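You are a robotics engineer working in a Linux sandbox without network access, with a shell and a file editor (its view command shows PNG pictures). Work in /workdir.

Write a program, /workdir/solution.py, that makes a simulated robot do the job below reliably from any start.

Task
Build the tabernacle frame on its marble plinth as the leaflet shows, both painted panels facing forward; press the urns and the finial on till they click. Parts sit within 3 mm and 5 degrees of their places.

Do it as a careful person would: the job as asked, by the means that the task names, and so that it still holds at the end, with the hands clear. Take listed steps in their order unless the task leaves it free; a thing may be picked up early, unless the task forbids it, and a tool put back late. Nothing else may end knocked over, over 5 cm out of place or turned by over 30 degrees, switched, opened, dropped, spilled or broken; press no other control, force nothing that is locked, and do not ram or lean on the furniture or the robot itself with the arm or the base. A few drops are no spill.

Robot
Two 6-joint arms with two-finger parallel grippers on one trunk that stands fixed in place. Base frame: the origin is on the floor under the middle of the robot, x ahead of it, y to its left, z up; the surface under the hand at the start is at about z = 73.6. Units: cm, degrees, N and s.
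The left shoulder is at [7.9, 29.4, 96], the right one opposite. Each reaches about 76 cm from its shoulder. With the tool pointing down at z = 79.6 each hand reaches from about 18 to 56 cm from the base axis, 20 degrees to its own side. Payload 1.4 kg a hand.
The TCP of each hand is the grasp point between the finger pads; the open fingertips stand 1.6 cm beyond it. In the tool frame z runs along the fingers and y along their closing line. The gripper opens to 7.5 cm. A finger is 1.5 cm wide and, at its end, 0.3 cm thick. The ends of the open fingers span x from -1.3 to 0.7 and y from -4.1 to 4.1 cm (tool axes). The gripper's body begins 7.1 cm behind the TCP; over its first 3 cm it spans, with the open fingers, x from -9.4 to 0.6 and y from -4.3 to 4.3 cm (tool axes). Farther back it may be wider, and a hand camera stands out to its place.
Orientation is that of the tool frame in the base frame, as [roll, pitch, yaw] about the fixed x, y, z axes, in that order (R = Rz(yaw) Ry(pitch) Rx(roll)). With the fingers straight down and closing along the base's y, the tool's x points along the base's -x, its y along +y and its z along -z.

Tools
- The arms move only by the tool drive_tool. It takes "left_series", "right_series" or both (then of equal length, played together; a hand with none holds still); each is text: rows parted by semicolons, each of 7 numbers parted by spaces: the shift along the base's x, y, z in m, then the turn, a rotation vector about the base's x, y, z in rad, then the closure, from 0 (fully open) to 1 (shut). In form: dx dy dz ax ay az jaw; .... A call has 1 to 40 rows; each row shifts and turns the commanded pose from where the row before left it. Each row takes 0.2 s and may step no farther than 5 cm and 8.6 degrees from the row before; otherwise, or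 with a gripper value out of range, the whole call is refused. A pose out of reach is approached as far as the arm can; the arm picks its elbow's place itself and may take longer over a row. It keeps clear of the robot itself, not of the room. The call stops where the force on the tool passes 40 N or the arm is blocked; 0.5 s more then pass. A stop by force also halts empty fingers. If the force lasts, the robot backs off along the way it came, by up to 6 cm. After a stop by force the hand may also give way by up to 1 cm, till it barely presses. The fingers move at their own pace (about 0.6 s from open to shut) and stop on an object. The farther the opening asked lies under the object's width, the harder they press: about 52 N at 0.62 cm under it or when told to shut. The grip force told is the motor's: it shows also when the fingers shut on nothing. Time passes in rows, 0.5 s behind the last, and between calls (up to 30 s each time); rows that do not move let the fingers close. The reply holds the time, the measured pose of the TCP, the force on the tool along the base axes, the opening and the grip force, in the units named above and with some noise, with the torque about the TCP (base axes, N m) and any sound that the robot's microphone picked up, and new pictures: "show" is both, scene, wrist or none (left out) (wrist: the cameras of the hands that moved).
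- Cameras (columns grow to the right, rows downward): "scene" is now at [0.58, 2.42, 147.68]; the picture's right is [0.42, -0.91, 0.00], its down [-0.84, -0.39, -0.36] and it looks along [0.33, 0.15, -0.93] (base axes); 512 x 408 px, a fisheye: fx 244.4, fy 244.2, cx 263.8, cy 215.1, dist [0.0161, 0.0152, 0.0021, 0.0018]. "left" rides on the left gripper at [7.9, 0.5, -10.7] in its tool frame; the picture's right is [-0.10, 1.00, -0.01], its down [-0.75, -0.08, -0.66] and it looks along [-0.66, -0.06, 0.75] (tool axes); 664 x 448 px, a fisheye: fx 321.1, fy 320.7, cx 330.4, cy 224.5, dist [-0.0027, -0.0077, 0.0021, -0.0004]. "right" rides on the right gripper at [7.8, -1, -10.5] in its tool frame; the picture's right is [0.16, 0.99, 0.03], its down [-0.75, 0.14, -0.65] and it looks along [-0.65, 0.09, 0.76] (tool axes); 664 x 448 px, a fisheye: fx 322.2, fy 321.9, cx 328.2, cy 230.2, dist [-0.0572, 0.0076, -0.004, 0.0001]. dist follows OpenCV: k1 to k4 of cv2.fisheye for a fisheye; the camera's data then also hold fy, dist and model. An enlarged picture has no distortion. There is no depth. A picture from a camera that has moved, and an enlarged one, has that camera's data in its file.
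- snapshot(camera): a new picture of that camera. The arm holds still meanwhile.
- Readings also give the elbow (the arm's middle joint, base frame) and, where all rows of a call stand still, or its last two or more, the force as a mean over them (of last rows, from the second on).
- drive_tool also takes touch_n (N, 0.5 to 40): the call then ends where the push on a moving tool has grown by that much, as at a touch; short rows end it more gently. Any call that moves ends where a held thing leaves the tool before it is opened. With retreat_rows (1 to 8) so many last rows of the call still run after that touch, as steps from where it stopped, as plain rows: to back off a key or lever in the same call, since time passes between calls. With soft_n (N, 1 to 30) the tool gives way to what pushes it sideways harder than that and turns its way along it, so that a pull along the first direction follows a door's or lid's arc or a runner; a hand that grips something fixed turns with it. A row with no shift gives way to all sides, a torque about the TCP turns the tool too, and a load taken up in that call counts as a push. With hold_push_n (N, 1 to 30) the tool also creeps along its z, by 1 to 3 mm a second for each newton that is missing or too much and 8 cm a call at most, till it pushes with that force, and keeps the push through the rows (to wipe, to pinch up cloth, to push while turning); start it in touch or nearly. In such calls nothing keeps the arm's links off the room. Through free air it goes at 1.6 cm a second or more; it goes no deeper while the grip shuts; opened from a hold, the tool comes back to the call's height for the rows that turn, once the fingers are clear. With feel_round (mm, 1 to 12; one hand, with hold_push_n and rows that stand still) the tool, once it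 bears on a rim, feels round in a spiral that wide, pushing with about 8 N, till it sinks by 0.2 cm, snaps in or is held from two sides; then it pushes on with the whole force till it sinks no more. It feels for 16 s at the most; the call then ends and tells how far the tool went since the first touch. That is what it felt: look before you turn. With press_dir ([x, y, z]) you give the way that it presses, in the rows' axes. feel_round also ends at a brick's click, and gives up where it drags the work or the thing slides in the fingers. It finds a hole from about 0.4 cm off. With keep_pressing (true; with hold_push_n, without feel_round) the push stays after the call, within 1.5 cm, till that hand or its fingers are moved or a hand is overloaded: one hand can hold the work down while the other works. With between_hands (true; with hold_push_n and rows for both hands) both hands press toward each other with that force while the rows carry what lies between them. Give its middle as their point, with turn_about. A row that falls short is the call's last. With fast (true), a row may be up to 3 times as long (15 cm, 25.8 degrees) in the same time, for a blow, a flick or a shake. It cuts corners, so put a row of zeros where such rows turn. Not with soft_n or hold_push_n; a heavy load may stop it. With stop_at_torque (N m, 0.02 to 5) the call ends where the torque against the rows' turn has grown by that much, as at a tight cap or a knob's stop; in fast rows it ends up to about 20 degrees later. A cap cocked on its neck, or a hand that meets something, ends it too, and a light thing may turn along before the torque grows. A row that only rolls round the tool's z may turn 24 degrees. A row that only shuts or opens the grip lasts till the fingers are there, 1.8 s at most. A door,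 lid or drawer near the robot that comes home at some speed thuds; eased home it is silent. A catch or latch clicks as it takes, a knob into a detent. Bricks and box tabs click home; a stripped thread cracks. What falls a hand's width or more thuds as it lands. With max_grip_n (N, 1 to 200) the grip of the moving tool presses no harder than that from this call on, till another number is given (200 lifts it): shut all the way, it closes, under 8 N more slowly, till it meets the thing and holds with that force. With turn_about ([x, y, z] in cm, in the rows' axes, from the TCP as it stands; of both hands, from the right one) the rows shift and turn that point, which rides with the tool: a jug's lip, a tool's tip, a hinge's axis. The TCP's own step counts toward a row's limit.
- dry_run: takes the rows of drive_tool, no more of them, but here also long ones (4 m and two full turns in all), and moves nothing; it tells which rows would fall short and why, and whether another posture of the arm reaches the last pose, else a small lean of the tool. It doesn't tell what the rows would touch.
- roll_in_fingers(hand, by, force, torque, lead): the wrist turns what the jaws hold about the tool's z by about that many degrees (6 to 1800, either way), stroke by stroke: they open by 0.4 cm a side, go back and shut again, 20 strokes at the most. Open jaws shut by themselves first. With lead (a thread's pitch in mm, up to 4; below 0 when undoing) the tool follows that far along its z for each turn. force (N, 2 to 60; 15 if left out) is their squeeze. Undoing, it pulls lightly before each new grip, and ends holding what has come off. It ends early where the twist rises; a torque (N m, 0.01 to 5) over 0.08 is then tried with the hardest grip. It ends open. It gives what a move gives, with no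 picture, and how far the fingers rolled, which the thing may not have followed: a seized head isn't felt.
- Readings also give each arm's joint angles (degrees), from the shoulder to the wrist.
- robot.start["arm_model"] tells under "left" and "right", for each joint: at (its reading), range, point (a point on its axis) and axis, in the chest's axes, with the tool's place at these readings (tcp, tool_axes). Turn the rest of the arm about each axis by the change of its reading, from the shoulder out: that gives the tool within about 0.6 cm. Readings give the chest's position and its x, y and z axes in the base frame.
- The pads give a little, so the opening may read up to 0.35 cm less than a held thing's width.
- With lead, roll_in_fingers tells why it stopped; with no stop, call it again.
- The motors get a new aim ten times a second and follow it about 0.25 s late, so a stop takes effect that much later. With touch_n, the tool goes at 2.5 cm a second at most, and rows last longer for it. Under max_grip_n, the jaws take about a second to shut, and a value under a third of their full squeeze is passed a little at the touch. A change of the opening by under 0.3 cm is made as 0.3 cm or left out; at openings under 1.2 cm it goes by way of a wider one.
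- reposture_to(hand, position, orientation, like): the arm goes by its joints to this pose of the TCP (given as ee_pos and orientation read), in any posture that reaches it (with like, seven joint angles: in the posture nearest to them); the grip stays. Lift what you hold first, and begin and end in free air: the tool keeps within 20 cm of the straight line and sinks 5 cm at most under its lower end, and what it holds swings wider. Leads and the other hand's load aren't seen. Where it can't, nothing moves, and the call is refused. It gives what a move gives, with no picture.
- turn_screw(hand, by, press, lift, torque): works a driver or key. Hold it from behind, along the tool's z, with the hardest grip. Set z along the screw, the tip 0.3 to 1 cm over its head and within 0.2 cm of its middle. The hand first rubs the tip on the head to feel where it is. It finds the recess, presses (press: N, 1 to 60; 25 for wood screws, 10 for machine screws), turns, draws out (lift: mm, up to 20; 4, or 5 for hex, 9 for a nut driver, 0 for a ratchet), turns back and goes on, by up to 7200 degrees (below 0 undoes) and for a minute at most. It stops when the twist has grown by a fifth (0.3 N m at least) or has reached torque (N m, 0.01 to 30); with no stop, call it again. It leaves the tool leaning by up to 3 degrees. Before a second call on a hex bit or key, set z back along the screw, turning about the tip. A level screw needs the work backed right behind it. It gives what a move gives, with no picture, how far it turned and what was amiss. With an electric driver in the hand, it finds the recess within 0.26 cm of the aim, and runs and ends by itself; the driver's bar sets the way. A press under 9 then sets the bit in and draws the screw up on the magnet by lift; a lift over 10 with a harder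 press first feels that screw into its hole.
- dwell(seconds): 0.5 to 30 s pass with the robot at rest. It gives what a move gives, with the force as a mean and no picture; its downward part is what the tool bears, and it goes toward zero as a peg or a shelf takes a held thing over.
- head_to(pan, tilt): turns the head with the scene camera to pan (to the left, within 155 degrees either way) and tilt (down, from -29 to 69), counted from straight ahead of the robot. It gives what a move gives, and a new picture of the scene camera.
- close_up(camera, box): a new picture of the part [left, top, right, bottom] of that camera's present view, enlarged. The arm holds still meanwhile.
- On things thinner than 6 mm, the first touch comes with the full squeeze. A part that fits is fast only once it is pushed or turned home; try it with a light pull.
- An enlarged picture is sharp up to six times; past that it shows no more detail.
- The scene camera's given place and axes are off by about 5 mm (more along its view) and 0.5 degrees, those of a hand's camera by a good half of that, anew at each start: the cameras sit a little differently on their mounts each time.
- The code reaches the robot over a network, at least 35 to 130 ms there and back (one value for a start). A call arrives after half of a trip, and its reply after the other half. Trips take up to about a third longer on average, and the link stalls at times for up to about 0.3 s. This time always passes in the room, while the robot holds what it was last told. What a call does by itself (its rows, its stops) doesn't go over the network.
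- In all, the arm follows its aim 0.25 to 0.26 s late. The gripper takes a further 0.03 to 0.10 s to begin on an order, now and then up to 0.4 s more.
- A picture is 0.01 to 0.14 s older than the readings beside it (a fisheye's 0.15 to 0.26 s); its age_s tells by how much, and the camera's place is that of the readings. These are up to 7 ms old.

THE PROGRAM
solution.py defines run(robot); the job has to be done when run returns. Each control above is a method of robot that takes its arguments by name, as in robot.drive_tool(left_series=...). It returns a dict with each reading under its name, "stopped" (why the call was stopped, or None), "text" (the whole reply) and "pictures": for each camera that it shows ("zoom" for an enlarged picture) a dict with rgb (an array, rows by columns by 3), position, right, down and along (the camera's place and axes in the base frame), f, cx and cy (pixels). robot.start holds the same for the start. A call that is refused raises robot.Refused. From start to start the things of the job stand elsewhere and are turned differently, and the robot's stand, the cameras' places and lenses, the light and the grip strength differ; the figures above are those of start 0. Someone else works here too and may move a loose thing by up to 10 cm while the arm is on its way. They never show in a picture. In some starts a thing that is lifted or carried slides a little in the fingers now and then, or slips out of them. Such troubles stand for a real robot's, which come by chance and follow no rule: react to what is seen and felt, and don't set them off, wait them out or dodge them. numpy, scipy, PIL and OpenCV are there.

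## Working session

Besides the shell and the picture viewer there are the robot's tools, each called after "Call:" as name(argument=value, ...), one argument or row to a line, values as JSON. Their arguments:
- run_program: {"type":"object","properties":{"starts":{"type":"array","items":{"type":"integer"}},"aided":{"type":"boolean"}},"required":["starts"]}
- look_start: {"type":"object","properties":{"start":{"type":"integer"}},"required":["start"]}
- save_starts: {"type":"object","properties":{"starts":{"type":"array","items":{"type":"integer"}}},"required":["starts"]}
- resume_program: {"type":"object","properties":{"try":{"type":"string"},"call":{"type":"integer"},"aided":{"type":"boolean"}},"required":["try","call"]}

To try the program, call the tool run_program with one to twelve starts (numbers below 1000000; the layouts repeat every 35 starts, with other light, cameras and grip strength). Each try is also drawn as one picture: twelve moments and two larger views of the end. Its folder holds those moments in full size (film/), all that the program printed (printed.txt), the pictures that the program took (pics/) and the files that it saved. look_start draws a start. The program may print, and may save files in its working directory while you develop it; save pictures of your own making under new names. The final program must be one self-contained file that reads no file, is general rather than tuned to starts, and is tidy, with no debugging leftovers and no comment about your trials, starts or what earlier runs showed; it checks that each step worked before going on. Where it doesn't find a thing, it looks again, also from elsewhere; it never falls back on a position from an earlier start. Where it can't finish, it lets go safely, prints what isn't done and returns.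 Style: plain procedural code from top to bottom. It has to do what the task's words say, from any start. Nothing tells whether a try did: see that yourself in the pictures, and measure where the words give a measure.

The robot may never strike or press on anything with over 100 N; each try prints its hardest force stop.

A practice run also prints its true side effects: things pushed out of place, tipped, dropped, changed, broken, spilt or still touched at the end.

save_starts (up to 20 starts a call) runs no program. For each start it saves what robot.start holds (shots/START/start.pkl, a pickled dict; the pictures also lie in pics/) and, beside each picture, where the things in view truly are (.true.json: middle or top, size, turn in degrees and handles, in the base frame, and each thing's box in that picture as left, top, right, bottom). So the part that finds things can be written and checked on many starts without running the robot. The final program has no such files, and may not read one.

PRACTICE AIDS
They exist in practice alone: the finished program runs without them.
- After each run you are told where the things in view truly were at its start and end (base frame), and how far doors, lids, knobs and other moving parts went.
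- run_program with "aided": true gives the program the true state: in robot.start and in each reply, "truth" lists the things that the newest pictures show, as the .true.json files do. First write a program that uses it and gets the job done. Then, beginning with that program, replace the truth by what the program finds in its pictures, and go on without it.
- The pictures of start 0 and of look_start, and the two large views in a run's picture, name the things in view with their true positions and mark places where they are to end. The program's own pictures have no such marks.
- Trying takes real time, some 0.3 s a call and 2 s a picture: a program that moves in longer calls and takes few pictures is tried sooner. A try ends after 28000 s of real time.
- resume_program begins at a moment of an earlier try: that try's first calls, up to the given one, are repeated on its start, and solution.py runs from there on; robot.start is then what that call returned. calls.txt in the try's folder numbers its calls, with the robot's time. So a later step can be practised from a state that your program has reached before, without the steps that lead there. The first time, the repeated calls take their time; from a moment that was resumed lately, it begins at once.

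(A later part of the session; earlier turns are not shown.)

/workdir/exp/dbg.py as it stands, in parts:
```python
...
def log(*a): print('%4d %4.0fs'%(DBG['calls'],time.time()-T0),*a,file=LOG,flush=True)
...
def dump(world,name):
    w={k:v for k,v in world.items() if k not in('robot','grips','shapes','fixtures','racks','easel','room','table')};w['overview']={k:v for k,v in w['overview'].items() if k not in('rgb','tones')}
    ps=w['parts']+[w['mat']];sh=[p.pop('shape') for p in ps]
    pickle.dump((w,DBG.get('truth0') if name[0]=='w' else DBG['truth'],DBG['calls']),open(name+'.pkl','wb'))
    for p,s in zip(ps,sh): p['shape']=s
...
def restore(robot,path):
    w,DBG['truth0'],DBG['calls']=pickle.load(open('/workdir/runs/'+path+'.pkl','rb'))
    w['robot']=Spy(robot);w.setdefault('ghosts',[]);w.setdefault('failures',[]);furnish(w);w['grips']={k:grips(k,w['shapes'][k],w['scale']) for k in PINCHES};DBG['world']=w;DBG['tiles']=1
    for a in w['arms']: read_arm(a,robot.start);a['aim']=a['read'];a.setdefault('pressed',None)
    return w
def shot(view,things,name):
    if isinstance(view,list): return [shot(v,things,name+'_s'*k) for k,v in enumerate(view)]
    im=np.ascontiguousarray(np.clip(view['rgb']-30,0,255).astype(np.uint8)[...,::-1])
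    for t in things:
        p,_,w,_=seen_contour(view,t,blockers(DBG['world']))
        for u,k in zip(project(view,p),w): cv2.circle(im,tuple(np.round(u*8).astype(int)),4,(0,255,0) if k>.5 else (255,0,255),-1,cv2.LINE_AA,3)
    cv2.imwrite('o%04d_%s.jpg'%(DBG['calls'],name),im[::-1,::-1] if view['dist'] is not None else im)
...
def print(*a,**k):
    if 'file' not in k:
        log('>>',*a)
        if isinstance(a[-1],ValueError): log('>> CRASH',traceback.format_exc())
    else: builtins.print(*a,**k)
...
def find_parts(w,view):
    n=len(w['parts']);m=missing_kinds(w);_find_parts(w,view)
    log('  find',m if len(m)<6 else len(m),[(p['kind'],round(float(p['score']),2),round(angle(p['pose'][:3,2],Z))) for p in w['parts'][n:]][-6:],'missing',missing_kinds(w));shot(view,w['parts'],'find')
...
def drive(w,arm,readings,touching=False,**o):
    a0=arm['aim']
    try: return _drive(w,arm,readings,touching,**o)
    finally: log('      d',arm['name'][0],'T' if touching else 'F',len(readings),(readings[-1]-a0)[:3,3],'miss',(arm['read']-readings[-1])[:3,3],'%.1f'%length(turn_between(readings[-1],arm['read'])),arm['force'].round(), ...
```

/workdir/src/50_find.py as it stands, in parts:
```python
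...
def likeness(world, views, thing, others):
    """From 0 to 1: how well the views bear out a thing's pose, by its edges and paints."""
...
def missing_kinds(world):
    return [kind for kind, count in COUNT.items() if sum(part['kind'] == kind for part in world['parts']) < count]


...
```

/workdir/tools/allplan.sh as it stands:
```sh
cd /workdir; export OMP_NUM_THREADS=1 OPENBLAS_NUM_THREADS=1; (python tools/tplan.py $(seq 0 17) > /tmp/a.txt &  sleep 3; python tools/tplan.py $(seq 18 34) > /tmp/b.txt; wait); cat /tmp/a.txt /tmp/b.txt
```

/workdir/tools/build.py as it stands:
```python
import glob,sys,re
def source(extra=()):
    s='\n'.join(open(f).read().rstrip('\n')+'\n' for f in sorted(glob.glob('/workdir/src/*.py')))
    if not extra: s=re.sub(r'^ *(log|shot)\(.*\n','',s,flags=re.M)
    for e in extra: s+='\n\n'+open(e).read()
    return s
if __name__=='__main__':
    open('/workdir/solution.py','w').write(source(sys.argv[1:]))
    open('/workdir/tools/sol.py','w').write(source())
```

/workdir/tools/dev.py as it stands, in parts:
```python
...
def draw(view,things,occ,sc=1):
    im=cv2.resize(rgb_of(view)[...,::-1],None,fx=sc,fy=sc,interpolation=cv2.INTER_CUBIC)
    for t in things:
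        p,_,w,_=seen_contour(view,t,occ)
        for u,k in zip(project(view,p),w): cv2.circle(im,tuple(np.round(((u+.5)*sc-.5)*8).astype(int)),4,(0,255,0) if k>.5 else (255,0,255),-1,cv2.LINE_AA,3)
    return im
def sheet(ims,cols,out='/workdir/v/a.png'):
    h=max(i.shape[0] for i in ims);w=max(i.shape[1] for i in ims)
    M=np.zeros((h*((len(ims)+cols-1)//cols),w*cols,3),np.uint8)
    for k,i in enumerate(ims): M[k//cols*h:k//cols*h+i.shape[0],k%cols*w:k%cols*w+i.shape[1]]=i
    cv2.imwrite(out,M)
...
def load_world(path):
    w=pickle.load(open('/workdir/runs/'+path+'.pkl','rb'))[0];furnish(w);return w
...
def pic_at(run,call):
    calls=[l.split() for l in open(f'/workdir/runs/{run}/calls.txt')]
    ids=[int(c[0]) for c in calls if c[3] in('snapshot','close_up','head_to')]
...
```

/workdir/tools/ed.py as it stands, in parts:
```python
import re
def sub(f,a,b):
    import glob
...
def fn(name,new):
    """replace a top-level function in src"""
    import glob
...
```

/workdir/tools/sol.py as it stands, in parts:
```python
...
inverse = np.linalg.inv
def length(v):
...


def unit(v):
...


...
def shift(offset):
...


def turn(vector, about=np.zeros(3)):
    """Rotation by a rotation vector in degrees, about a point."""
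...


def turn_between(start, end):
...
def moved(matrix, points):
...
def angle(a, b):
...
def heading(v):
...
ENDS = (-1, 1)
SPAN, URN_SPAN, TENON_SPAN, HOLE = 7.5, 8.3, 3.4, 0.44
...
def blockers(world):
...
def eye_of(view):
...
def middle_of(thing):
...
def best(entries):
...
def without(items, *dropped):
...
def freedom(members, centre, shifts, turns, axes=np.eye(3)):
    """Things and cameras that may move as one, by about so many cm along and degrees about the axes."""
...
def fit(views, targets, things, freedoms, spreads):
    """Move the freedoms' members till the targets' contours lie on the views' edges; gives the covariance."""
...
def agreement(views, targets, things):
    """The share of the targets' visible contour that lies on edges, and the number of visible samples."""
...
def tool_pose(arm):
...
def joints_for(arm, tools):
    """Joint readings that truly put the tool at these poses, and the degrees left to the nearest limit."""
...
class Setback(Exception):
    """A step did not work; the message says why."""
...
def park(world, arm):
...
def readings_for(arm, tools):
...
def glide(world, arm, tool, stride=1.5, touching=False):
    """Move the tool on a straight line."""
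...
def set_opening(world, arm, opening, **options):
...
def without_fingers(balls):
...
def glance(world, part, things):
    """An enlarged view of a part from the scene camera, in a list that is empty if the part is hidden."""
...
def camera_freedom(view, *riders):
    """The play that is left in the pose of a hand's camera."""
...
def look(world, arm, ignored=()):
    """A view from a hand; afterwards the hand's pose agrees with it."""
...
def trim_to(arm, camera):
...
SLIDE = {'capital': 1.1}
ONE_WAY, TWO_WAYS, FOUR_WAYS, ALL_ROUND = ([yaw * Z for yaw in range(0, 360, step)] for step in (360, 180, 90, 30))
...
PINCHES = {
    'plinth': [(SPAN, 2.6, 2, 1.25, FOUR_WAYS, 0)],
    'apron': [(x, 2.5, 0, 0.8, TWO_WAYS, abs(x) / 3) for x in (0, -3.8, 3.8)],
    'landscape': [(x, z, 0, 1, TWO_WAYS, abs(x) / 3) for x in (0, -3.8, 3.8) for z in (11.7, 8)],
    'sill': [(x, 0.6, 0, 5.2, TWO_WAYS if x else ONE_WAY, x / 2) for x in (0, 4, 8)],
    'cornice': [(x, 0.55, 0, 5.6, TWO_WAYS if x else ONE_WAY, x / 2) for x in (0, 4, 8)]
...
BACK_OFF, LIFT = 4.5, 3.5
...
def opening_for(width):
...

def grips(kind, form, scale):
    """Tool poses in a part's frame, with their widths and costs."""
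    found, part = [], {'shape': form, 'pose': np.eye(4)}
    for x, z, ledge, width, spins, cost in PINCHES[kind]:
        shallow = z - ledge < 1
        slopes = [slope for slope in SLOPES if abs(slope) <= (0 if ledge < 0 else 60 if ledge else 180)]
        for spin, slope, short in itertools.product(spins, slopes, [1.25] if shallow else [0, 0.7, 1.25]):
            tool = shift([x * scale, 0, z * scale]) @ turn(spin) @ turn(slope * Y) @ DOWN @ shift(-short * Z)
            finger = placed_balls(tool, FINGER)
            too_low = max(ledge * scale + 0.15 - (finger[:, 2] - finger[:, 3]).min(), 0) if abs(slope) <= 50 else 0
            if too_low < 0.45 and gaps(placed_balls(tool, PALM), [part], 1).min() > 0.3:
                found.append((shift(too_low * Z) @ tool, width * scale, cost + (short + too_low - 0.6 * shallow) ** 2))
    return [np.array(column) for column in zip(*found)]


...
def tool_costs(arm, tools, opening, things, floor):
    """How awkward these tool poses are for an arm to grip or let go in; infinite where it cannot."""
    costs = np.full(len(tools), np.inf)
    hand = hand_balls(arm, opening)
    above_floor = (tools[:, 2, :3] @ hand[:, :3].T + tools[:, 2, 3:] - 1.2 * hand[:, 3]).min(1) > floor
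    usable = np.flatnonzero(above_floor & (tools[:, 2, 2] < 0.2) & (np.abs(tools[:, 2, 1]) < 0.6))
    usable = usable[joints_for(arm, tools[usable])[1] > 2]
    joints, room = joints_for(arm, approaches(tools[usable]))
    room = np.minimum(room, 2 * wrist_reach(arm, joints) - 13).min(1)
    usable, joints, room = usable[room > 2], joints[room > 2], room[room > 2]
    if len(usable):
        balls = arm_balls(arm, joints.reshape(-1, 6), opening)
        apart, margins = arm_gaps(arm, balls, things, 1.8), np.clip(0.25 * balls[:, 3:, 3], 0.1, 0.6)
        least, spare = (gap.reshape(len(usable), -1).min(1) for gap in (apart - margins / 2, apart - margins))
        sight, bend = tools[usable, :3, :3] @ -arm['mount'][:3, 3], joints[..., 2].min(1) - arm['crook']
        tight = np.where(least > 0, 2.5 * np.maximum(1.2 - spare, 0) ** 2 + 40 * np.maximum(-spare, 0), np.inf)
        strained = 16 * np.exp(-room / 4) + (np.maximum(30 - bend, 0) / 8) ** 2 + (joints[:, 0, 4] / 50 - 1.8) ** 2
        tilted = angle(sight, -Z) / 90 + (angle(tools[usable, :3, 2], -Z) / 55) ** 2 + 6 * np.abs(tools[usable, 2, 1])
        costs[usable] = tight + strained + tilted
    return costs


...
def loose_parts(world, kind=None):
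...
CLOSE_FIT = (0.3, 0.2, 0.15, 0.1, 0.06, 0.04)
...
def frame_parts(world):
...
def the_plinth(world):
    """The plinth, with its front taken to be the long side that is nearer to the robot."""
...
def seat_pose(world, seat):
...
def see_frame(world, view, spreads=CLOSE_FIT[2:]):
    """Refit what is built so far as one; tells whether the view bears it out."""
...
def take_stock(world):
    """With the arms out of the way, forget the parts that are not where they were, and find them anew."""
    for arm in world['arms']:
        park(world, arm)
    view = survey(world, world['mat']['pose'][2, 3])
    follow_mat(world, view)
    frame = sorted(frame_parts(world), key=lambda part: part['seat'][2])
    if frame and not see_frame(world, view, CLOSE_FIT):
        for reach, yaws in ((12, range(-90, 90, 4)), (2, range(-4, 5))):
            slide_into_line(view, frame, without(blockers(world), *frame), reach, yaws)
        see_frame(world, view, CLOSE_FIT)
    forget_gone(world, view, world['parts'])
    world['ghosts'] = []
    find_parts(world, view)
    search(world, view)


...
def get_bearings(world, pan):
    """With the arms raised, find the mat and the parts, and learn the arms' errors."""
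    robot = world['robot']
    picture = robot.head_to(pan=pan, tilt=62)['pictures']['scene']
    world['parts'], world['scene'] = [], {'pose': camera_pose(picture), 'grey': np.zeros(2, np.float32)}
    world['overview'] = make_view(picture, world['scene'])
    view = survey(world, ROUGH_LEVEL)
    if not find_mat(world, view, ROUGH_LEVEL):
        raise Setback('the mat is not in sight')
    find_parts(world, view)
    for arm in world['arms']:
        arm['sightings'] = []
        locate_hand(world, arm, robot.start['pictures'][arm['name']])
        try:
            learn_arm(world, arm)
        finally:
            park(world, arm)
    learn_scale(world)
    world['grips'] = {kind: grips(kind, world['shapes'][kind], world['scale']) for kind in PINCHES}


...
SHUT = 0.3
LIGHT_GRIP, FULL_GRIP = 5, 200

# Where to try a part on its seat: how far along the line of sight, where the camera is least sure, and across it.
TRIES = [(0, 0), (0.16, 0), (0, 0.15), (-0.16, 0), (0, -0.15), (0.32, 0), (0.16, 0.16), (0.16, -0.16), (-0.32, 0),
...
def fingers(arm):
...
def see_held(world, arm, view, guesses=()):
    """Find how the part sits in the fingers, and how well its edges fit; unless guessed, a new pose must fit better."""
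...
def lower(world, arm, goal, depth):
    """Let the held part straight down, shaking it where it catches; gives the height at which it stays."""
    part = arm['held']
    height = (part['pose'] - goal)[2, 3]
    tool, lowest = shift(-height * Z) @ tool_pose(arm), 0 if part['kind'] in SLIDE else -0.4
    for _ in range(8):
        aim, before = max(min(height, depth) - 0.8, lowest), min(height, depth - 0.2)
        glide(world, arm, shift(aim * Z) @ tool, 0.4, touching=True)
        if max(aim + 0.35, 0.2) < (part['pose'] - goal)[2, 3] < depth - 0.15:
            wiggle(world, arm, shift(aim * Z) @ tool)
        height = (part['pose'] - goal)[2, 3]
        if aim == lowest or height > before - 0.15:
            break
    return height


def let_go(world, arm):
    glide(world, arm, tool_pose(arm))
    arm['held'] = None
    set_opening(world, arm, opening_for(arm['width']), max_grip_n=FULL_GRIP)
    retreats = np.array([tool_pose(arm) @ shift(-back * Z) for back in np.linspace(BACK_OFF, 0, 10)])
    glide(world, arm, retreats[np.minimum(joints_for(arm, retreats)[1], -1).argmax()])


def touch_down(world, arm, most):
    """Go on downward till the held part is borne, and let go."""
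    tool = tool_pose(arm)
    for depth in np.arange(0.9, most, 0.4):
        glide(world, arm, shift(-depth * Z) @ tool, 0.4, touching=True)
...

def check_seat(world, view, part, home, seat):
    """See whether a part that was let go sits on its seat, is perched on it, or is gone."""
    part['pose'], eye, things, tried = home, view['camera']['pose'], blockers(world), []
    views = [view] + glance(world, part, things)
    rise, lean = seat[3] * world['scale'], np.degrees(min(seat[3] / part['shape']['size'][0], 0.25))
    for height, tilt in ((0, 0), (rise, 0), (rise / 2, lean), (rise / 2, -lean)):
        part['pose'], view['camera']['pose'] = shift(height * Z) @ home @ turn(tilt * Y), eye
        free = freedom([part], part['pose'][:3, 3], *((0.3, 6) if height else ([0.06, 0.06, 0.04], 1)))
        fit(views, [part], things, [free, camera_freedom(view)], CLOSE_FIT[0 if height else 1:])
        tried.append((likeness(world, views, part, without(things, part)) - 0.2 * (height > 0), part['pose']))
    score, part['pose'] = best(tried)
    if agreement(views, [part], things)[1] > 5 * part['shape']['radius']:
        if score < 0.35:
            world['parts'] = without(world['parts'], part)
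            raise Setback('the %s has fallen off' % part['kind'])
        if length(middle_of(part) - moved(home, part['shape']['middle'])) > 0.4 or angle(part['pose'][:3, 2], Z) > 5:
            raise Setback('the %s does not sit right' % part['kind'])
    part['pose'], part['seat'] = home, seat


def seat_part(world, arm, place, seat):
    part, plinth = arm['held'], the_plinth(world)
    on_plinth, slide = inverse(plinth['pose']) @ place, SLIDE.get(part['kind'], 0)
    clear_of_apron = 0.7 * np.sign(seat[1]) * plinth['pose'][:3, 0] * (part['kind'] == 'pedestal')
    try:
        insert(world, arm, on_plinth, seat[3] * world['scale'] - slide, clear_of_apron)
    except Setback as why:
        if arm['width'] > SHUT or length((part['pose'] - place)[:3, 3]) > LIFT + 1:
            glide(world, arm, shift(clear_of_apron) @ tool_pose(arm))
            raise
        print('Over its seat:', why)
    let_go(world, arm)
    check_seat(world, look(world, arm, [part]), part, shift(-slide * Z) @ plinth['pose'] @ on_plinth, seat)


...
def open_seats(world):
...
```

View /workdir/v/a.png

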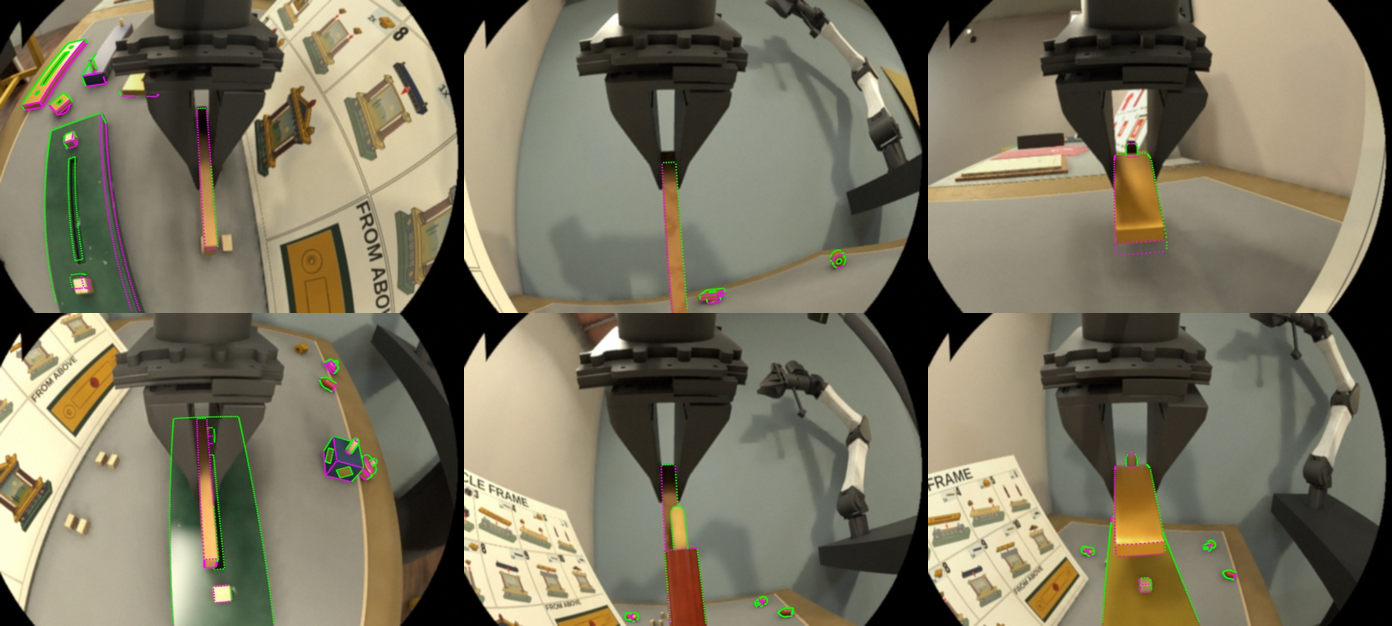

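```bash
cd /workdir/tools && cat > e.py <<'E'
from ed import *
fn('let_go','''
def let_go(world, arm):
    """Open a little for the part to settle, then further; a tilted hand rises as it draws back."""
    glide(world, arm, tool_pose(arm))
    arm['held'] = None
    for opening in (arm['width'] + 0.65, opening_for(arm['width'])):
        set_opening(world, arm, opening, max_grip_n=FULL_GRIP)
    tool = tool_pose(arm)
    way = [tool @ shift(min(1.5 * back, 1.3) * tool[2, 0] * X - back * Z) for back in np.linspace(0, BACK_OFF, 10)]
    last = len(way) - 1 - np.minimum(joints_for(arm, np.array(way[::-1]))[1], -1).argmax()
    drive(world, arm, readings_for(arm, way[:last] + [way[last]] * 3))
''')
fn('check_seat','''
def seating(world, hand_views, part, home, seat):
    """How well the pictures show a part that was let go, and whether it then sits on its seat, not perched or leaning."""
    part['pose'], things, tried = home, blockers(world), []
    scene_views = glance(world, part, things)
    rise, lean = seat[3] * world['scale'], np.degrees(min(seat[3] / part['shape']['size'][0], 0.25))
    faults = [shift(height * Z) @ turn(tilt * Y) for height, tilt in ((rise, 0), (rise / 2, lean), (rise / 2, -lean))]
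    faults += [turn(end * 9 * X) for end in ENDS if part['kind'] == 'landscape']
    for faulty, offset in enumerate([np.eye(4)] + faults):
        part['pose'], views = home @ offset, [dict(view, camera=dict(view['camera'])) for view in hand_views]
        free = freedom([part], part['pose'][:3, 3], *((0.3, 6) if faulty else ([0.06, 0.06, 0.04], 1)))
        fit(views + scene_views, [part], things, [free, *map(camera_freedom, views)], CLOSE_FIT[not faulty:])
        score = likeness(world, views + scene_views, part, without(things, part))
        tried.append((score - 0.2 * bool(faulty), part['pose']))
    score, part['pose'] = best(tried)
    log('   seen', np.array([t[0] for t in tried]), middle_of(part) - middle_of(dict(part, pose=home)), turn_between(home, part['pose']), len(hand_views), len(scene_views))
    shot(hand_views + scene_views, world['parts'], 'after')
    if agreement(hand_views + scene_views, [part], things)[1] < 5 * part['shape']['radius']:
        return FAIR_LIKENESS, True
    astray = length(middle_of(part) - moved(home, part['shape']['middle']))
    return score, astray < 0.4 and angle(part['pose'][:3, 2], Z) < 5
''')
sub('85','''    check_seat(world, look(world, arm, [part]), part, shift(-slide * Z) @ plinth['pose'] @ on_plinth, seat)
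''','''    home = shift(-slide * Z) @ plinth['pose'] @ on_plinth
    score, seated = seating(world, [look(world, arm, [part])], part, home, seat)
    if score < GOOD_LIKENESS or not seated:
        park(world, arm)
        score, seated = seating(world, [], part, home, seat)
    if score < FAIR_LIKENESS or not seated:
        raise Setback('the %s does not sit on its seat' % part['kind'])
    part['pose'], part['seat'] = home, seat
''')
sub('85',"LIGHT_GRIP, FULL_GRIP = 5, 200\n","LIGHT_GRIP, FULL_GRIP = 5, 200\nFAIR_LIKENESS, GOOD_LIKENESS = 0.35, 0.5\n")
sub('85',"if max(aim + 0.35, 0.2) < (part['pose'] - goal)[2, 3] < depth - 0.15:","if max(aim + 0.35, 0.2) < (part['pose'] - goal)[2, 3] < depth - 0.15 + 0.3 * (part['kind'] in ('pedestal', 'base')):")
sub('82',"""    world['ghosts'] = []
    find_parts(world, view)
    search""","""    world['parts'], world['ghosts'] = loose_parts(world) if 'plinth' in missing_kinds(world) else world['parts'], []
    find_parts(world, view)
    search""")
sub('80',"""        costs[usable] = tight + strained + tilted
""","""        costs[usable] = tight + strained + tilted + 15 * np.maximum(unit(sight)[:, 2], 0)
""")
sub('80',"def grips(kind, form, scale):\n    \"\"\"Tool poses in a part's frame, with their widths and costs.\"\"\"","def grips(kind, form, scale, eye):\n    \"\"\"Tool poses in a part's frame, with their widths and costs; a column seen end on would not show its lean.\"\"\"")
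sub('80',"""                found.append((shift(too_low * Z) @ tool, width * scale, cost + (short + too_low - 0.6 * shallow) ** 2))""",
"""                end_on = 12 * np.exp(-(angle(tool[:3, :3] @ eye, Z) / 17) ** 2) * (kind == 'column')
                insecure = (short + too_low - 0.6 * shallow) ** 2
                found.append((shift(too_low * Z) @ tool, width * scale, cost + end_on + insecure))""")
sub('82',"""    world['grips'] = {kind: grips(kind, world['shapes'][kind], world['scale']) for kind in PINCHES}""",
"""    eye = world['arms'][0]['mount'][:3, 3]
    world['grips'] = {kind: grips(kind, world['shapes'][kind], world['scale'], eye) for kind in PINCHES}""")
sub('80',"    'plinth': [(SPAN, 2.6, 2, 1.25, FOUR_WAYS, 0)],\n","")
sub('tools/dev.py',"w['scale']) for k in PINCHES","w['scale'],np.array([7.9,0,-10.6])) for k in PINCHES")
sub('exp/dbg.py',"w['scale']) for k in PINCHES","w['scale'],np.array([7.9,0,-10.6])) for k in PINCHES")
E
python e.py; cat ../src/50_find.py; grep -n "grips(" *.py | grep -v -e '^sol' -e '^e.py' -e '^dev' -e with_grips
```

```text
# ---------------------------------------------------------------- finding things

HUES = {GOLD: (76, 32), BLUE: (250, 28), RED: (30, 22), MARBLE: (186, 30), SKY: (220, 50)}
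GOOD_MATCH = 0.5


def fit_border(view, ridges, at, scale, reach):
    """The mat's pose in which the middle of its border runs along the brightest ridges within reach."""
    corners = rectangle(*(MAT_SIZE - MAT_BORDER) * scale, 0)
    line = np.vstack([table(spaced(a, b, 1), np.cross(unit(b - a), Z)) for a, b in zip(corners, np.roll(corners, -1, 0))])
    pixels = project(view, moved(at, line[:, None, :3] + np.arange(-reach, reach, 0.05)[:, None] * line[:, None, 3:]))
    crests = ndimage.gaussian_filter(sample(ridges, pixels), (1, 4)).argmax(1)
    sights = sight_lines(view, pixels[np.arange(len(line)), crests])

    def misses(change):
        to_mat = inverse(at @ shift(change[:3]) @ turn(change[3:]))
        eye, ways = moved(to_mat, eye_of(view)), sights @ to_mat[:3, :3].T
        return dot(eye - ways * eye[2] / ways[:, 2:] - line[:, :3], line[:, 3:])

    change = least_squares(misses, np.zeros(6), loss='cauchy', f_scale=reach / 10).x
    return at @ shift(change[:3]) @ turn(change[3:])


def find_mat(world, view, level):
    """Find the mat by its pale border, taking it to lie at that height, and the table's end on its right."""
    ridges = np.minimum(cv2.morphologyEx(view['tones'] @ np.float32([1.5, 0, 1]), cv2.MORPH_TOPHAT, np.ones((15, 15))), 0.15)
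    step = 0.3
    lines = np.arange(-85, 85, step), np.arange(-55, 55, step)
    grid = np.dstack(np.meshgrid(*lines, [0]))
    tried = []
    for yaw in np.arange(-115, -65, 0.7):
        frame = shift([52, 0, level]) @ turn(yaw * Z)
        seen = sample(ridges, project(view, moved(frame, grid)))
        sums = [seen.sum(k) for k in range(2)]
        sums = [row - np.convolve(row, np.ones(15) / 15, 'same') for row in sums]
        for scale in np.arange(0.86, 1.1, 0.0025):
            apart = np.round((MAT_SIZE - MAT_BORDER) * scale / step).astype(int)
            pairs = [np.sqrt(np.maximum(row[n:], 0) * np.maximum(row[:-n], 0)) for row, n in zip(sums, apart)]
            middle = [line[pair.argmax()] + n * step / 2 for line, pair, n in zip(lines, pairs, apart)]
            tried.append((sum(map(np.max, pairs)), scale, frame @ shift([*middle, 0])))
    _, world['scale'], at = best(tried)
    mat = world['mat'] = {'pose': at, 'shape': shape(mat_pieces()[0], world['scale'])}
    for reach in (2.5, 1):
        mat['pose'] = fit_border(view, ridges, mat['pose'], world['scale'], reach)
    fit([view], [mat], [], [freedom([mat], at[:3, 3], 1, [0.5, 0.5, 1])], (0.1, 0.1, 0.07, 0.05))
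    levelling = turn(np.degrees(np.cross(mat['pose'][:3, 2], Z)), eye_of(view))
    for item in (mat, view['camera']):
        item['pose'] = levelling @ item['pose']
    across = MAT_SIZE[0] / 2 + np.arange(1, 30, 0.5)
    strip = np.dstack(np.meshgrid(across, np.arange(-22, 22), [-MAT_THICKNESS])) * world['scale']
    hues = np.median(sample(view['tones'], project(view, moved(mat['pose'], strip))), 0)[:, 1:]
    world['wall'] = across[np.append(length(hues[:-1] - hues[0]) > 0.1, True).argmax()]
    furnish(world)
    return agreement([view], [mat], world['fixtures'])[0] > 0.4


def paint_maps(world, view):
    """For each paint, how much each pixel looks like it; the mat's grey is the reference."""
    if 'paints' not in view:
        pixels = np.dstack(np.meshgrid(*(np.arange(1.5, n, 4) for n in view['size'])))
        points = on_level(view, pixels, world['mat']['pose'][2, 3])
        outside, hues = beyond_mat(world, points).max(-1), sample(view['tones'], pixels)[..., 1:]

        def bare(where):
            some = slice(None, None, where.sum() // 2000 + 1)
            return hues[where][some][visible(view, points[where][some], blockers(world))]

        on_mat, on_table = bare(outside < -2), bare((outside > -0.5) & (outside < 3))
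        if len(on_mat) > 100:
            view['camera']['grey'][:] = np.median(on_mat, 0)
        grey = view['camera']['grey']
        off_mat = cv2.resize(outside.astype(np.float32), view['size']) > -1
        maps = []
        for direction, width in map(np.radians, HUES.values()):
            axes = np.float32([[np.cos(direction), np.sin(direction)], [-np.sin(direction), np.cos(direction)]])
            along, across = np.moveaxis((view['tones'][..., 1:] - grey) @ axes.T, -1, 0)
            table_tint = np.percentile((on_table - grey) @ axes[0], 90) if len(on_table) > 50 else 0.3 * axes[0, 1]
            least = np.where(off_mat, np.float32(np.clip(table_tint + 0.04, 0.05, 0.42)), np.float32(0.05))
            maps.append(np.clip((along - least) / 0.08, 0, 1)
                        * np.clip((along * float(np.tan(width)) - np.abs(across)) / 0.05 + 0.5, 0, 1))
        view['paints'] = maps
    return view['paints']


def painted(maps, pixels, paints):
    """The maps' values at the pixels, each in its own paint."""
    values = np.zeros(pixels.shape[:-1], np.float32)
    for paint in set(paints):
        values[..., paints == paint] = sample(maps[paint], pixels[..., paints == paint, :])
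    return values


def main_paint(form):
    return int(form['skin'][0, 6])


def fringe(view, points, ways_out):
    """Points just outside an outline."""
    apart = 0.15 + 3 * length(points - eye_of(view)) / view['focal'][0]
    return (points + apart[:, None] * ways_out)[length(ways_out) > 0.5]


def likeness(world, views, thing, others):
    """From 0 to 1: how well the views bear out a thing's pose, by its edges and paints."""
    things, inside, around = others + [thing], [], []
    for view in views:
        maps = paint_maps(world, view)
        points, paints = seen_skin(view, thing, things)
        inside.append(painted(maps, project(view, points), paints))
        points, _, _, ways_out = seen_contour(view, thing, things)
        beside = on_level(view, project(view, fringe(view, points, ways_out)), world['mat']['pose'][2, 3] + 0.05)
        around.append(sample(maps[main_paint(thing['shape'])], project(view, beside[visible(view, beside, things)])))
    inside, around = np.concatenate(inside), np.concatenate(around)
    matched, shown = agreement(views, [thing], things)
    filled, spilt = (inside.sum() + 0.5) / (len(inside) + 1), around.sum() / (len(around) + 5)
    return matched * shown / (shown + 3) * np.sqrt(filled) * (1 - spilt)


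def blobs(world, view):
    """Patches of paint that the known things leave unexplained, and maps that count for and against each paint."""
    maps, step, known = paint_maps(world, view), 3, world['parts'] + world['fixtures']
    some = np.max([m[1::step, 1::step] for m in maps], 0) > 0.5
    pixels = np.argwhere(some)[:, ::-1] * step + 1
    points = on_level(view, pixels, world['mat']['pose'][2, 3] - MAT_THICKNESS)
    explained = np.zeros(some.shape, np.uint8)
    explained[some] = ~in_frame(view, pixels) | hidden(eye_of(view), points, known, view['balls'])
    explained = cv2.dilate(explained, np.ones((3, 3)))
    some[some] = beyond_mat(world, points).max(1) < 10
    some = ndimage.binary_fill_holes(ndimage.binary_opening(some & (explained == 0), np.ones((2, 2))))
    labels, count = ndimage.label(some)
    cells = np.argwhere(some)
    patches = [cells[labels[some] == k + 1, ::-1] * step - 0.5 for k in range(count)]
    weight = 1 - cv2.resize(explained.astype(np.float32), view['size'])
    return patches, [(2 * m - 1) * weight for m in maps]


def on_edge(world, place):
    return -0.6 < beyond_mat(world, place).max() < 1.8


def stances(world, kind, rests, place):
    """For each way of resting at a place, the orientations through a full turn."""
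    form, mat = world['shapes'][kind], world['mat']['pose']
    side = beyond_mat(world, place).argmax()
    outward = mat[:3, side] * np.sign((place - mat[:3, 3]) @ mat[:3, side])
    for rest, tilt in itertools.product(rests, (0, 15, 30) if on_edge(world, place) else (0,)):
        folds = FOLDS[kind] if abs(turn(rest)[2, 2]) > 0.99 else 1
        radius = length(moved(turn(rest), form['corners'] - form['middle'])[:, :2]).max()
        yaws = np.linspace(0, 360 / folds, int(8 * radius / folds) + 2, endpoint=False) if folds else [0]
        yield [(turn(tilt * np.cross(Z, outward)) @ turn(yaw * Z) @ turn(rest))[:3, :3] for yaw in yaws]


def resting_freedom(world, thing, doubt=1):
    middle, shifts, turns = middle_of(thing), [0.7, 0.7, 0.003], [0.01, 0.01, 12]
    if moved(thing['pose'], thing['shape']['corners'])[:, 2].min() > world['mat']['pose'][2, 3] + 0.8:
        shifts, turns = [0.4, 0.4, 0.2], [3, 3, 8]
    elif on_edge(world, middle):
        shifts, turns = [0.7, 0.7, 0.1], [5, 5, 12]
    return freedom([thing], middle, doubt * np.array(shifts), doubt * np.array(turns))


def proposals(world, view, kind, rests, patch, votes):
    """The few poses in which a kind of part would best cover a patch."""
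    form, level, centre = world['shapes'][kind], world['mat']['pose'][2, 3], patch.mean(0)
    shifts = (patch - centre)[np.random.default_rng(0).permutation(len(patch))[:700], None]
    open_view, found = dict(view, balls=np.zeros((0, 4))), []
    for turns in stances(world, kind, rests, on_level(view, centre, level + 0.8)):
        ring = []
        for axes in turns:
            height = level - ((form['corners'] - form['middle']) @ axes[2]).min()
            thing = {'shape': form, 'pose': pose(axes, on_level(view, centre, height) - axes @ form['middle'])}
            points, paints = seen_skin(open_view, thing, [])
            rims, _, _, ways_out = contour(thing, eye_of(view))
            beside = fringe(view, rims, ways_out)
            beside = beside[~hidden(eye_of(view), 2 * beside - eye_of(view), [thing], open_view['balls'])]
            some = np.random.default_rng(0).permutation(len(points))[:60]
            scores = (painted(votes, project(view, points[some]) + shifts, paints[some]).sum(1) / max(len(some), 10)
                      - 0.6 * sample(votes[main_paint(form)], project(view, beside[::len(beside) // 40 + 1]) + shifts).mean(1))
            ring.append((scores.max(), axes, centre + shifts[scores.argmax(), 0], height))
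        found += [entry for k, entry in enumerate(ring) if entry[0] >= max(ring[k - 1][0], ring[(k + 1) % len(ring)][0], 0.45)]
    for _, axes, pixel, height in sorted(found, key=lambda entry: -entry[0])[:2 + len(rests) + len(found) // 4]:
        thing = {'kind': kind, 'shape': form}
        for _ in range(2):
            thing['pose'] = settled(world, form, axes, on_level(view, pixel, height))
            height = middle_of(thing)[2]
        yield thing


def best_match(world, views, kinds, known, patch, votes, any_rest):
    """The part, of these kinds, that explains a patch of the first view best."""
    view, matches = views[0], [{'score': 0}]
    far = length(on_level(view, patch.mean(0), world['mat']['pose'][2, 3]) - eye_of(view))
    for kind in kinds:
        form = world['shapes'][kind]
        area = (sample(votes[main_paint(form)], patch) > 0).sum() * (3 * far / view['focal'][0]) ** 2
        if area > 0.2 * form['size'].max() * min(form['size'][:2]):
            for thing in proposals(world, view, kind, RESTS[kind][:None if any_rest else 1], patch, votes):
                for reach in (6, 0.9) if main_paint(form) == MARBLE else (0.9,):
                    slide_into_line(view, [thing], known, reach, np.linspace(-1, 1, 7) * min(90 / form['size'].max(), 24))
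                fit(views, [thing], known + [thing], [resting_freedom(world, thing)], (0.1, 0.3, 0.25, 0.15, 0.07, 0.04))
                matches.append(dict(thing, score=likeness(world, views, thing, known)))
    return max(matches, key=lambda match: match['score'])


def missing_kinds(world):
    return [kind for kind, count in COUNT.items() if sum(part['kind'] == kind for part in world['parts']) < count]


def find_parts(world, view):
    """Add to the world what the view shows of the missing parts, the surest and likeliest first."""
    any_rest = False
    while missing_kinds(world):
        count, (patches, votes) = len(world['parts']), blobs(world, view)
        matches = [best_match(world, [view], missing_kinds(world), blockers(world), patch, votes, any_rest)
                   for patch in patches]
        matches = sorted((m for m in matches if m['score'] > GOOD_MATCH), key=lambda match: -match['score'])
        for match in matches:
            apart = gaps(table(middle_of(match), 0), world['parts'], 1)[0] > 0
            if apart and match['score'] > matches[0]['score'] - 0.2 and match['kind'] in missing_kinds(world):
                world['parts'].append(match)
        if len(world['parts']) == count:
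            if any_rest:
                return
            any_rest = True
tplan.py:4:    w=W[s];furnish(w);w['grips']={k:grips(k,w['shapes'][k],w['scale']) for k in PINCHES}
```

```bash
cd /workdir/tools && cat > e.py <<'E'
from ed import *
sub('85',"""    if agreement(hand_views + scene_views, [part], things)[1] < 5 * part['shape']['radius']:
        return FAIR_LIKENESS, True
""","")
sub('85',"""    scene_views = glance(world, part, things)
""","""    scene_views = glance(world, part, things)
    if agreement(hand_views + scene_views, [part], things)[1] < 5 * part['shape']['radius']:
        return FAIR_LIKENESS, True
""")
sub('tools/tplan.py',"w['scale']) for k in PINCHES","w['scale'],np.array([7.9,0,-10.6])) for k in PINCHES")
E
python e.py; cat > replay.py <<'E'
# replay.py part nparts runs..: redo the looks of each recorded insertion under several variants; error = where the estimate puts the part when it was truly seated
from dev import *
import sol,re,copy
class Fake:
    def __init__(s,run): s.run=run;s.calls={int(l.split()[0]):l.split()[3] for l in open(f'/workdir/runs/{run}/calls.txt')}
    def snapshot(s,camera): return {'pictures':{camera:pic_at(s.run,s.c)}}
    def close_up(s,camera,box):
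        if s.calls.get(s.c+1)!='close_up': raise KeyError
        return {'pictures':{'zoom':pic_at(s.run,s.c+1)}}
_g=sol.glance;G=[]
def g(*a):
    try: G[:]=_g(*a)
    except KeyError: G[:]=[]
    return list(G)
sol.glance=g
vec=lambda t:[np.array(x.split(),float) for x in re.findall(r'\[([^\]]*)\]',t)]
def cases(pats):
    for d in sorted(sum([glob.glob('/workdir/runs/'+p+'_start*') for p in pats],[])):
        cur=None
        for l in open(d+'/log.txt'):
            t=l[11:].strip()
            if t.startswith('=='): cur=dict(run=d.split('/')[-1],kind=t.split()[1],looks=[],low=None)
            elif not cur: continue
            elif t.startswith('look'): c=int(l[:4])
            elif t.startswith('held'): cur['looks'].append(c)
            elif t.startswith('hov'): v=vec(t);cur['hov']=v[0]+v[1]
            elif t.startswith(('low','wig')): cur['low']=vec(t)[0]
            elif t.startswith('>>'): cur=None
            elif t.startswith('seen') and cur['low'] is not None:
                if vec(t)[0][0]>.42: yield cur
                cur=None
def to_anchor(w,anchor):
    back=anchor@inverse(the_plinth(w)['pose'])
    for p in frame_parts(w): p['pose']=back@p['pose']
def joint(w,arm,v,every,sh=.15):
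    frame,part=frame_parts(w),arm['held'];things=blockers(w)+fingers(arm);mid=middle_of(the_plinth(w))
    views=[dict(v,balls=without_fingers(v['balls']))]+G
    fr=[freedom(frame,mid,[sh,sh,.001],[.01,.01,4*sh]),freedom([v['camera'],part],eye_of(v),.1,.2) if every else camera_freedom(v,part)]+[freedom([s['camera']],mid,.1,.1) for s in G]
    fit(views,(w['parts']+[w['mat'],w['racks']]) if every else frame+[part],things,fr,CLOSE_FIT[2:]);trim_to(arm,v['camera'])
VAR={'cum':lambda w,arm,v,a:sol.see_frame(w,v),'none':lambda w,arm,v,a:0,
 'anch':lambda w,arm,v,a:(to_anchor(w,a),sol.see_frame(w,v)),
 'joint':lambda w,arm,v,a:joint(w,arm,v,0),'all':lambda w,arm,v,a:joint(w,arm,v,1)}
if __name__=='__main__':
  i,n=int(sys.argv[1]),int(sys.argv[2]);out=[]
  for cs in list(cases(sys.argv[4:]))[i::n]:
    looks=cs['looks'][1:][-4:];res={}
    for name in sys.argv[3].split(','):
        w=load_world('%s/k%04d'%(cs['run'],looks[0]));w['robot']=r=Fake(cs['run']);arm=[a for a in w['arms'] if a['held']][0];p=arm['held'];anchor=the_plinth(w)['pose']
        for c in looks:
            r.c=c;v=sol.look(w,arm);m=sol.see_held(w,arm,v);VAR[name](w,arm,v,anchor)
        seat=min((s for s in open_seats(w) if s[0]==p['kind']),key=lambda s:length((seat_pose(w,s)-p['pose'])[:3,3]))
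        sl=SLIDE.get(p['kind'],0);rel=(p['pose']-seat_pose(w,seat))[:3,3]-sl*Z
        sight=heading((p['pose']-tool_pose(arm)@arm['mount'])[:3,3])
        res[name]=moved(turn(-sight*Z),cs['low']+rel-cs['hov']-(seat[3]*w['scale']-sl+.45)*Z);res['log']=moved(turn(-sight*Z),cs['low'])
    out.append((cs['run'],looks[-1],p['kind'],len(G),res))
    pickle.dump(out,open(f'/tmp/rp_{i}.pkl','wb'))
E
cat > rp.sh <<'E'
# rp.sh variants runs..
cd /workdir/tools; export OMP_NUM_THREADS=1 OPENBLAS_NUM_THREADS=1; if [ -n "$1" ]; then python replay.py 0 2 "$@" & sleep 4; python replay.py 1 2 "$@"; wait; fi
python - <<F
import pickle,numpy as np
np.set_printoptions(precision=3,suppress=True)
o=sum([pickle.load(open(f'/tmp/rp_{i}.pkl','rb')) for i in(0,1)],[])
top=('pediment','urn','finial')
for nv in (0,1):
  for n in o[0][4]:
    q=[r for r in o if r[3]==nv and r[2] not in top];e=np.array([r[4][n] for r in q]);z=np.array([r[4][n][2] for r in q if r[2]!='capital']);l=np.hypot(*e[:,:2].T);t=np.array([r[4][n] for r in o if r[3]==nv and r[2] in top])
    print(nv,'%6s'%n,len(q),'med',np.median(e[:,:2],0),'lat',np.percentile(l,[50,80,95,100]),'z',np.percentile(z,[0,10,50,90,100]),'top',len(t),np.median(t[:,:2],0),t[:,:2].std(0))
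F
E
(time bash rp.sh cum,none,anch,joint,all 033) 2>&1 | tail -20
```

```text
0    cum 23 med [ 0.009 -0.014] lat [0.073 0.17  0.236 0.281] z [-0.048 -0.029  0.01   0.108  0.166] top 9 [ 0.261 -0.047] [0.124 0.085]
0    log 23 med [ 0.007 -0.018] lat [0.073 0.166 0.238 0.286] z [-0.05 -0.03  0.01  0.11  0.17] top 9 [ 0.256 -0.044] [0.125 0.085]
0   none 23 med [-0.018 -0.022] lat [0.096 0.174 0.228 0.278] z [-0.046 -0.031  0.013  0.107  0.163] top 9 [ 0.245 -0.039] [0.11  0.081]
0   anch 23 med [ 0.    -0.014] lat [0.073 0.168 0.235 0.28 ] z [-0.048 -0.029  0.009  0.107  0.166] top 9 [ 0.259 -0.038] [0.122 0.085]
0  joint 23 med [ 0.01  -0.027] lat [0.076 0.163 0.221 0.269] z [-0.047 -0.027  0.016  0.13   0.172] top 9 [ 0.257 -0.034] [0.117 0.084]
0    all 23 med [ 0.008 -0.03 ] lat [0.076 0.164 0.228 0.283] z [-0.053 -0.037  0.009  0.101  0.173] top 9 [ 0.256 -0.031] [0.116 0.083]
1    cum 66 med [0.017 0.004] lat [0.073 0.118 0.182 0.245] z [-0.117 -0.059 -0.011  0.081  0.185] top 13 [0.159 0.006] [0.146 0.11 ]
1    log 66 med [0.021 0.005] lat [0.072 0.117 0.196 0.252] z [-0.12 -0.06 -0.01  0.08  0.19] top 13 [0.162 0.   ] [0.146 0.108]
1   none 66 med [-0.003 -0.008] lat [0.073 0.125 0.195 0.224] z [-0.117 -0.058 -0.009  0.083  0.188] top 13 [0.144 0.001] [0.153 0.109]
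1   anch 66 med [0.02  0.006] lat [0.072 0.125 0.188 0.243] z [-0.117 -0.059 -0.012  0.081  0.185] top 13 [0.159 0.006] [0.144 0.11 ]
1  joint 66 med [0.014 0.003] lat [0.071 0.112 0.181 0.22 ] z [-0.142 -0.076  0.007  0.104  0.254] top 13 [0.145 0.004] [0.139 0.111]
1    all 66 med [0.016 0.002] lat [0.071 0.123 0.173 0.251] z [-0.118 -0.068 -0.013  0.075  0.198] top 13 [0.147 0.004] [0.145 0.111]

real	7m51.706s
user	15m24.518s
sys	0m3.767s
```

```bash
cd /workdir/tools && cat > t1.py <<'E'
from replay import *
run='033_start25'
for name in ('cum','anch','joint','all'):
    w=load_world(run+'/k0173');w['robot']=r=Fake(run);arm=[a for a in w['arms'] if a['held']][0];p=arm['held'];anchor=the_plinth(w)['pose'];o=[]
    for c in (173,176,179,182,185,188):
        r.c=c;v=sol.look(w,arm);m=sol.see_held(w,arm,v);a=agreement([v],frame_parts(w),blockers(w));VAR[name](w,arm,v,anchor);b=agreement([v],frame_parts(w),blockers(w))
        o.append('%s %.2f>%.2f/%d'%((the_plinth(w)['pose']-anchor)[:2,3],a[0],*b))
        if name=='cum' and c==176: sheet([draw(v,frame_parts(w),blockers(w),2)[::-1,::-1][200:,350:950]],1)
    print(name,*o)
E
python t1.py
```

```text
cum [0. 0.] 0.00>0.00/0 [ 0.16 -0.07] 0.00>1.00/65 [ 0.06 -0.03] 0.62>0.97/59 [ 0.04 -0.02] 0.98>0.98/59 [ 0.03 -0.01] 0.98>0.98/59 [ 0.02 -0.01] 0.98>0.98/60
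anch [0. 0.] 0.00>0.00/0 [ 0.16 -0.07] 0.00>1.00/65 [ 0.06 -0.02] 0.62>0.97/59 [ 0.04 -0.02] 0.98>0.98/59 [ 0.03 -0.01] 0.98>0.98/59 [ 0.03 -0.01] 0.98>0.98/60
joint [0.   0.01] 0.00>0.00/0 [ 0.15 -0.02] 0.00>1.00/65 [ 0.09 -0.  ] 0.82>0.98/58 [0.07 0.  ] 0.98>0.98/59 [0.05 0.  ] 0.98>0.98/59 [0.05 0.01] 0.98>0.98/60
all [0.01 0.02] 0.00>0.00/0 [0.11 0.  ] 0.00>1.00/64 [0.03 0.02] 0.98>0.98/58 [0.02 0.02] 0.98>0.98/59 [0.02 0.02] 0.98>0.98/59 [0.02 0.02] 0.98>0.98/60
```

View /workdir/v/a.png

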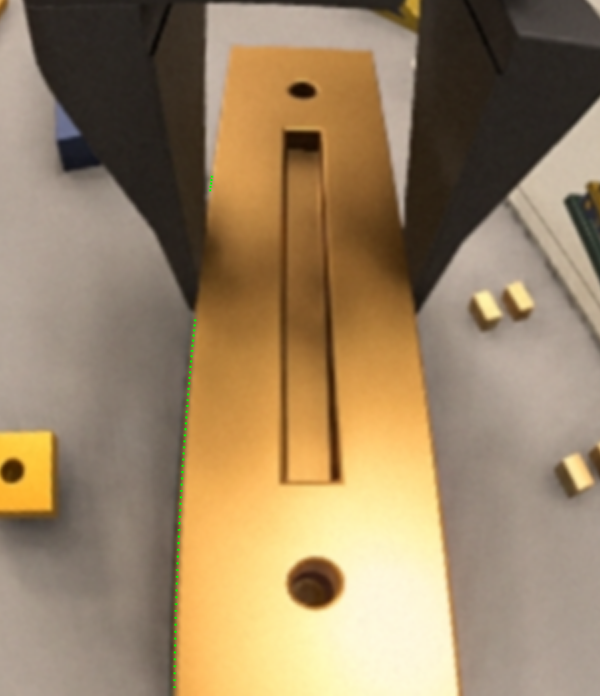

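```bash
cd /workdir/tools && cat > t1.py <<'E'
from replay import *
run='033_start25';a=None
for c in (169,173,176,179,182,185,188,193,196,199,202,207,212,215):
    w=load_world(run+'/k%04d'%c);p=the_plinth(w)['pose'];a=p if a is None else a
    print(c,(p-a)[:2,3],turn_between(a,p)[2].round(2),end='; ')
E
python t1.py
```

```text
169 [0. 0.] 0.0; 173 [0. 0.] 0.0; 176 [0. 0.] 0.0; 179 [ 0.09 -0.04] -0.06; 182 [ 0.22 -0.1 ] -0.1; 185 [ 0.37 -0.16] 0.19; 188 [ 0.53 -0.23] 0.4; 193 [ 0.57 -0.25] 0.22; 196 [ 0.65 -0.29] 0.15; 199 [ 0.71 -0.31] 0.22; 202 [ 0.77 -0.34] 0.08; 207 [ 0.82 -0.36] 0.17; 212 [ 0.83 -0.37] 0.19; 215 [ 0.91 -0.4 ] 0.2; 
```

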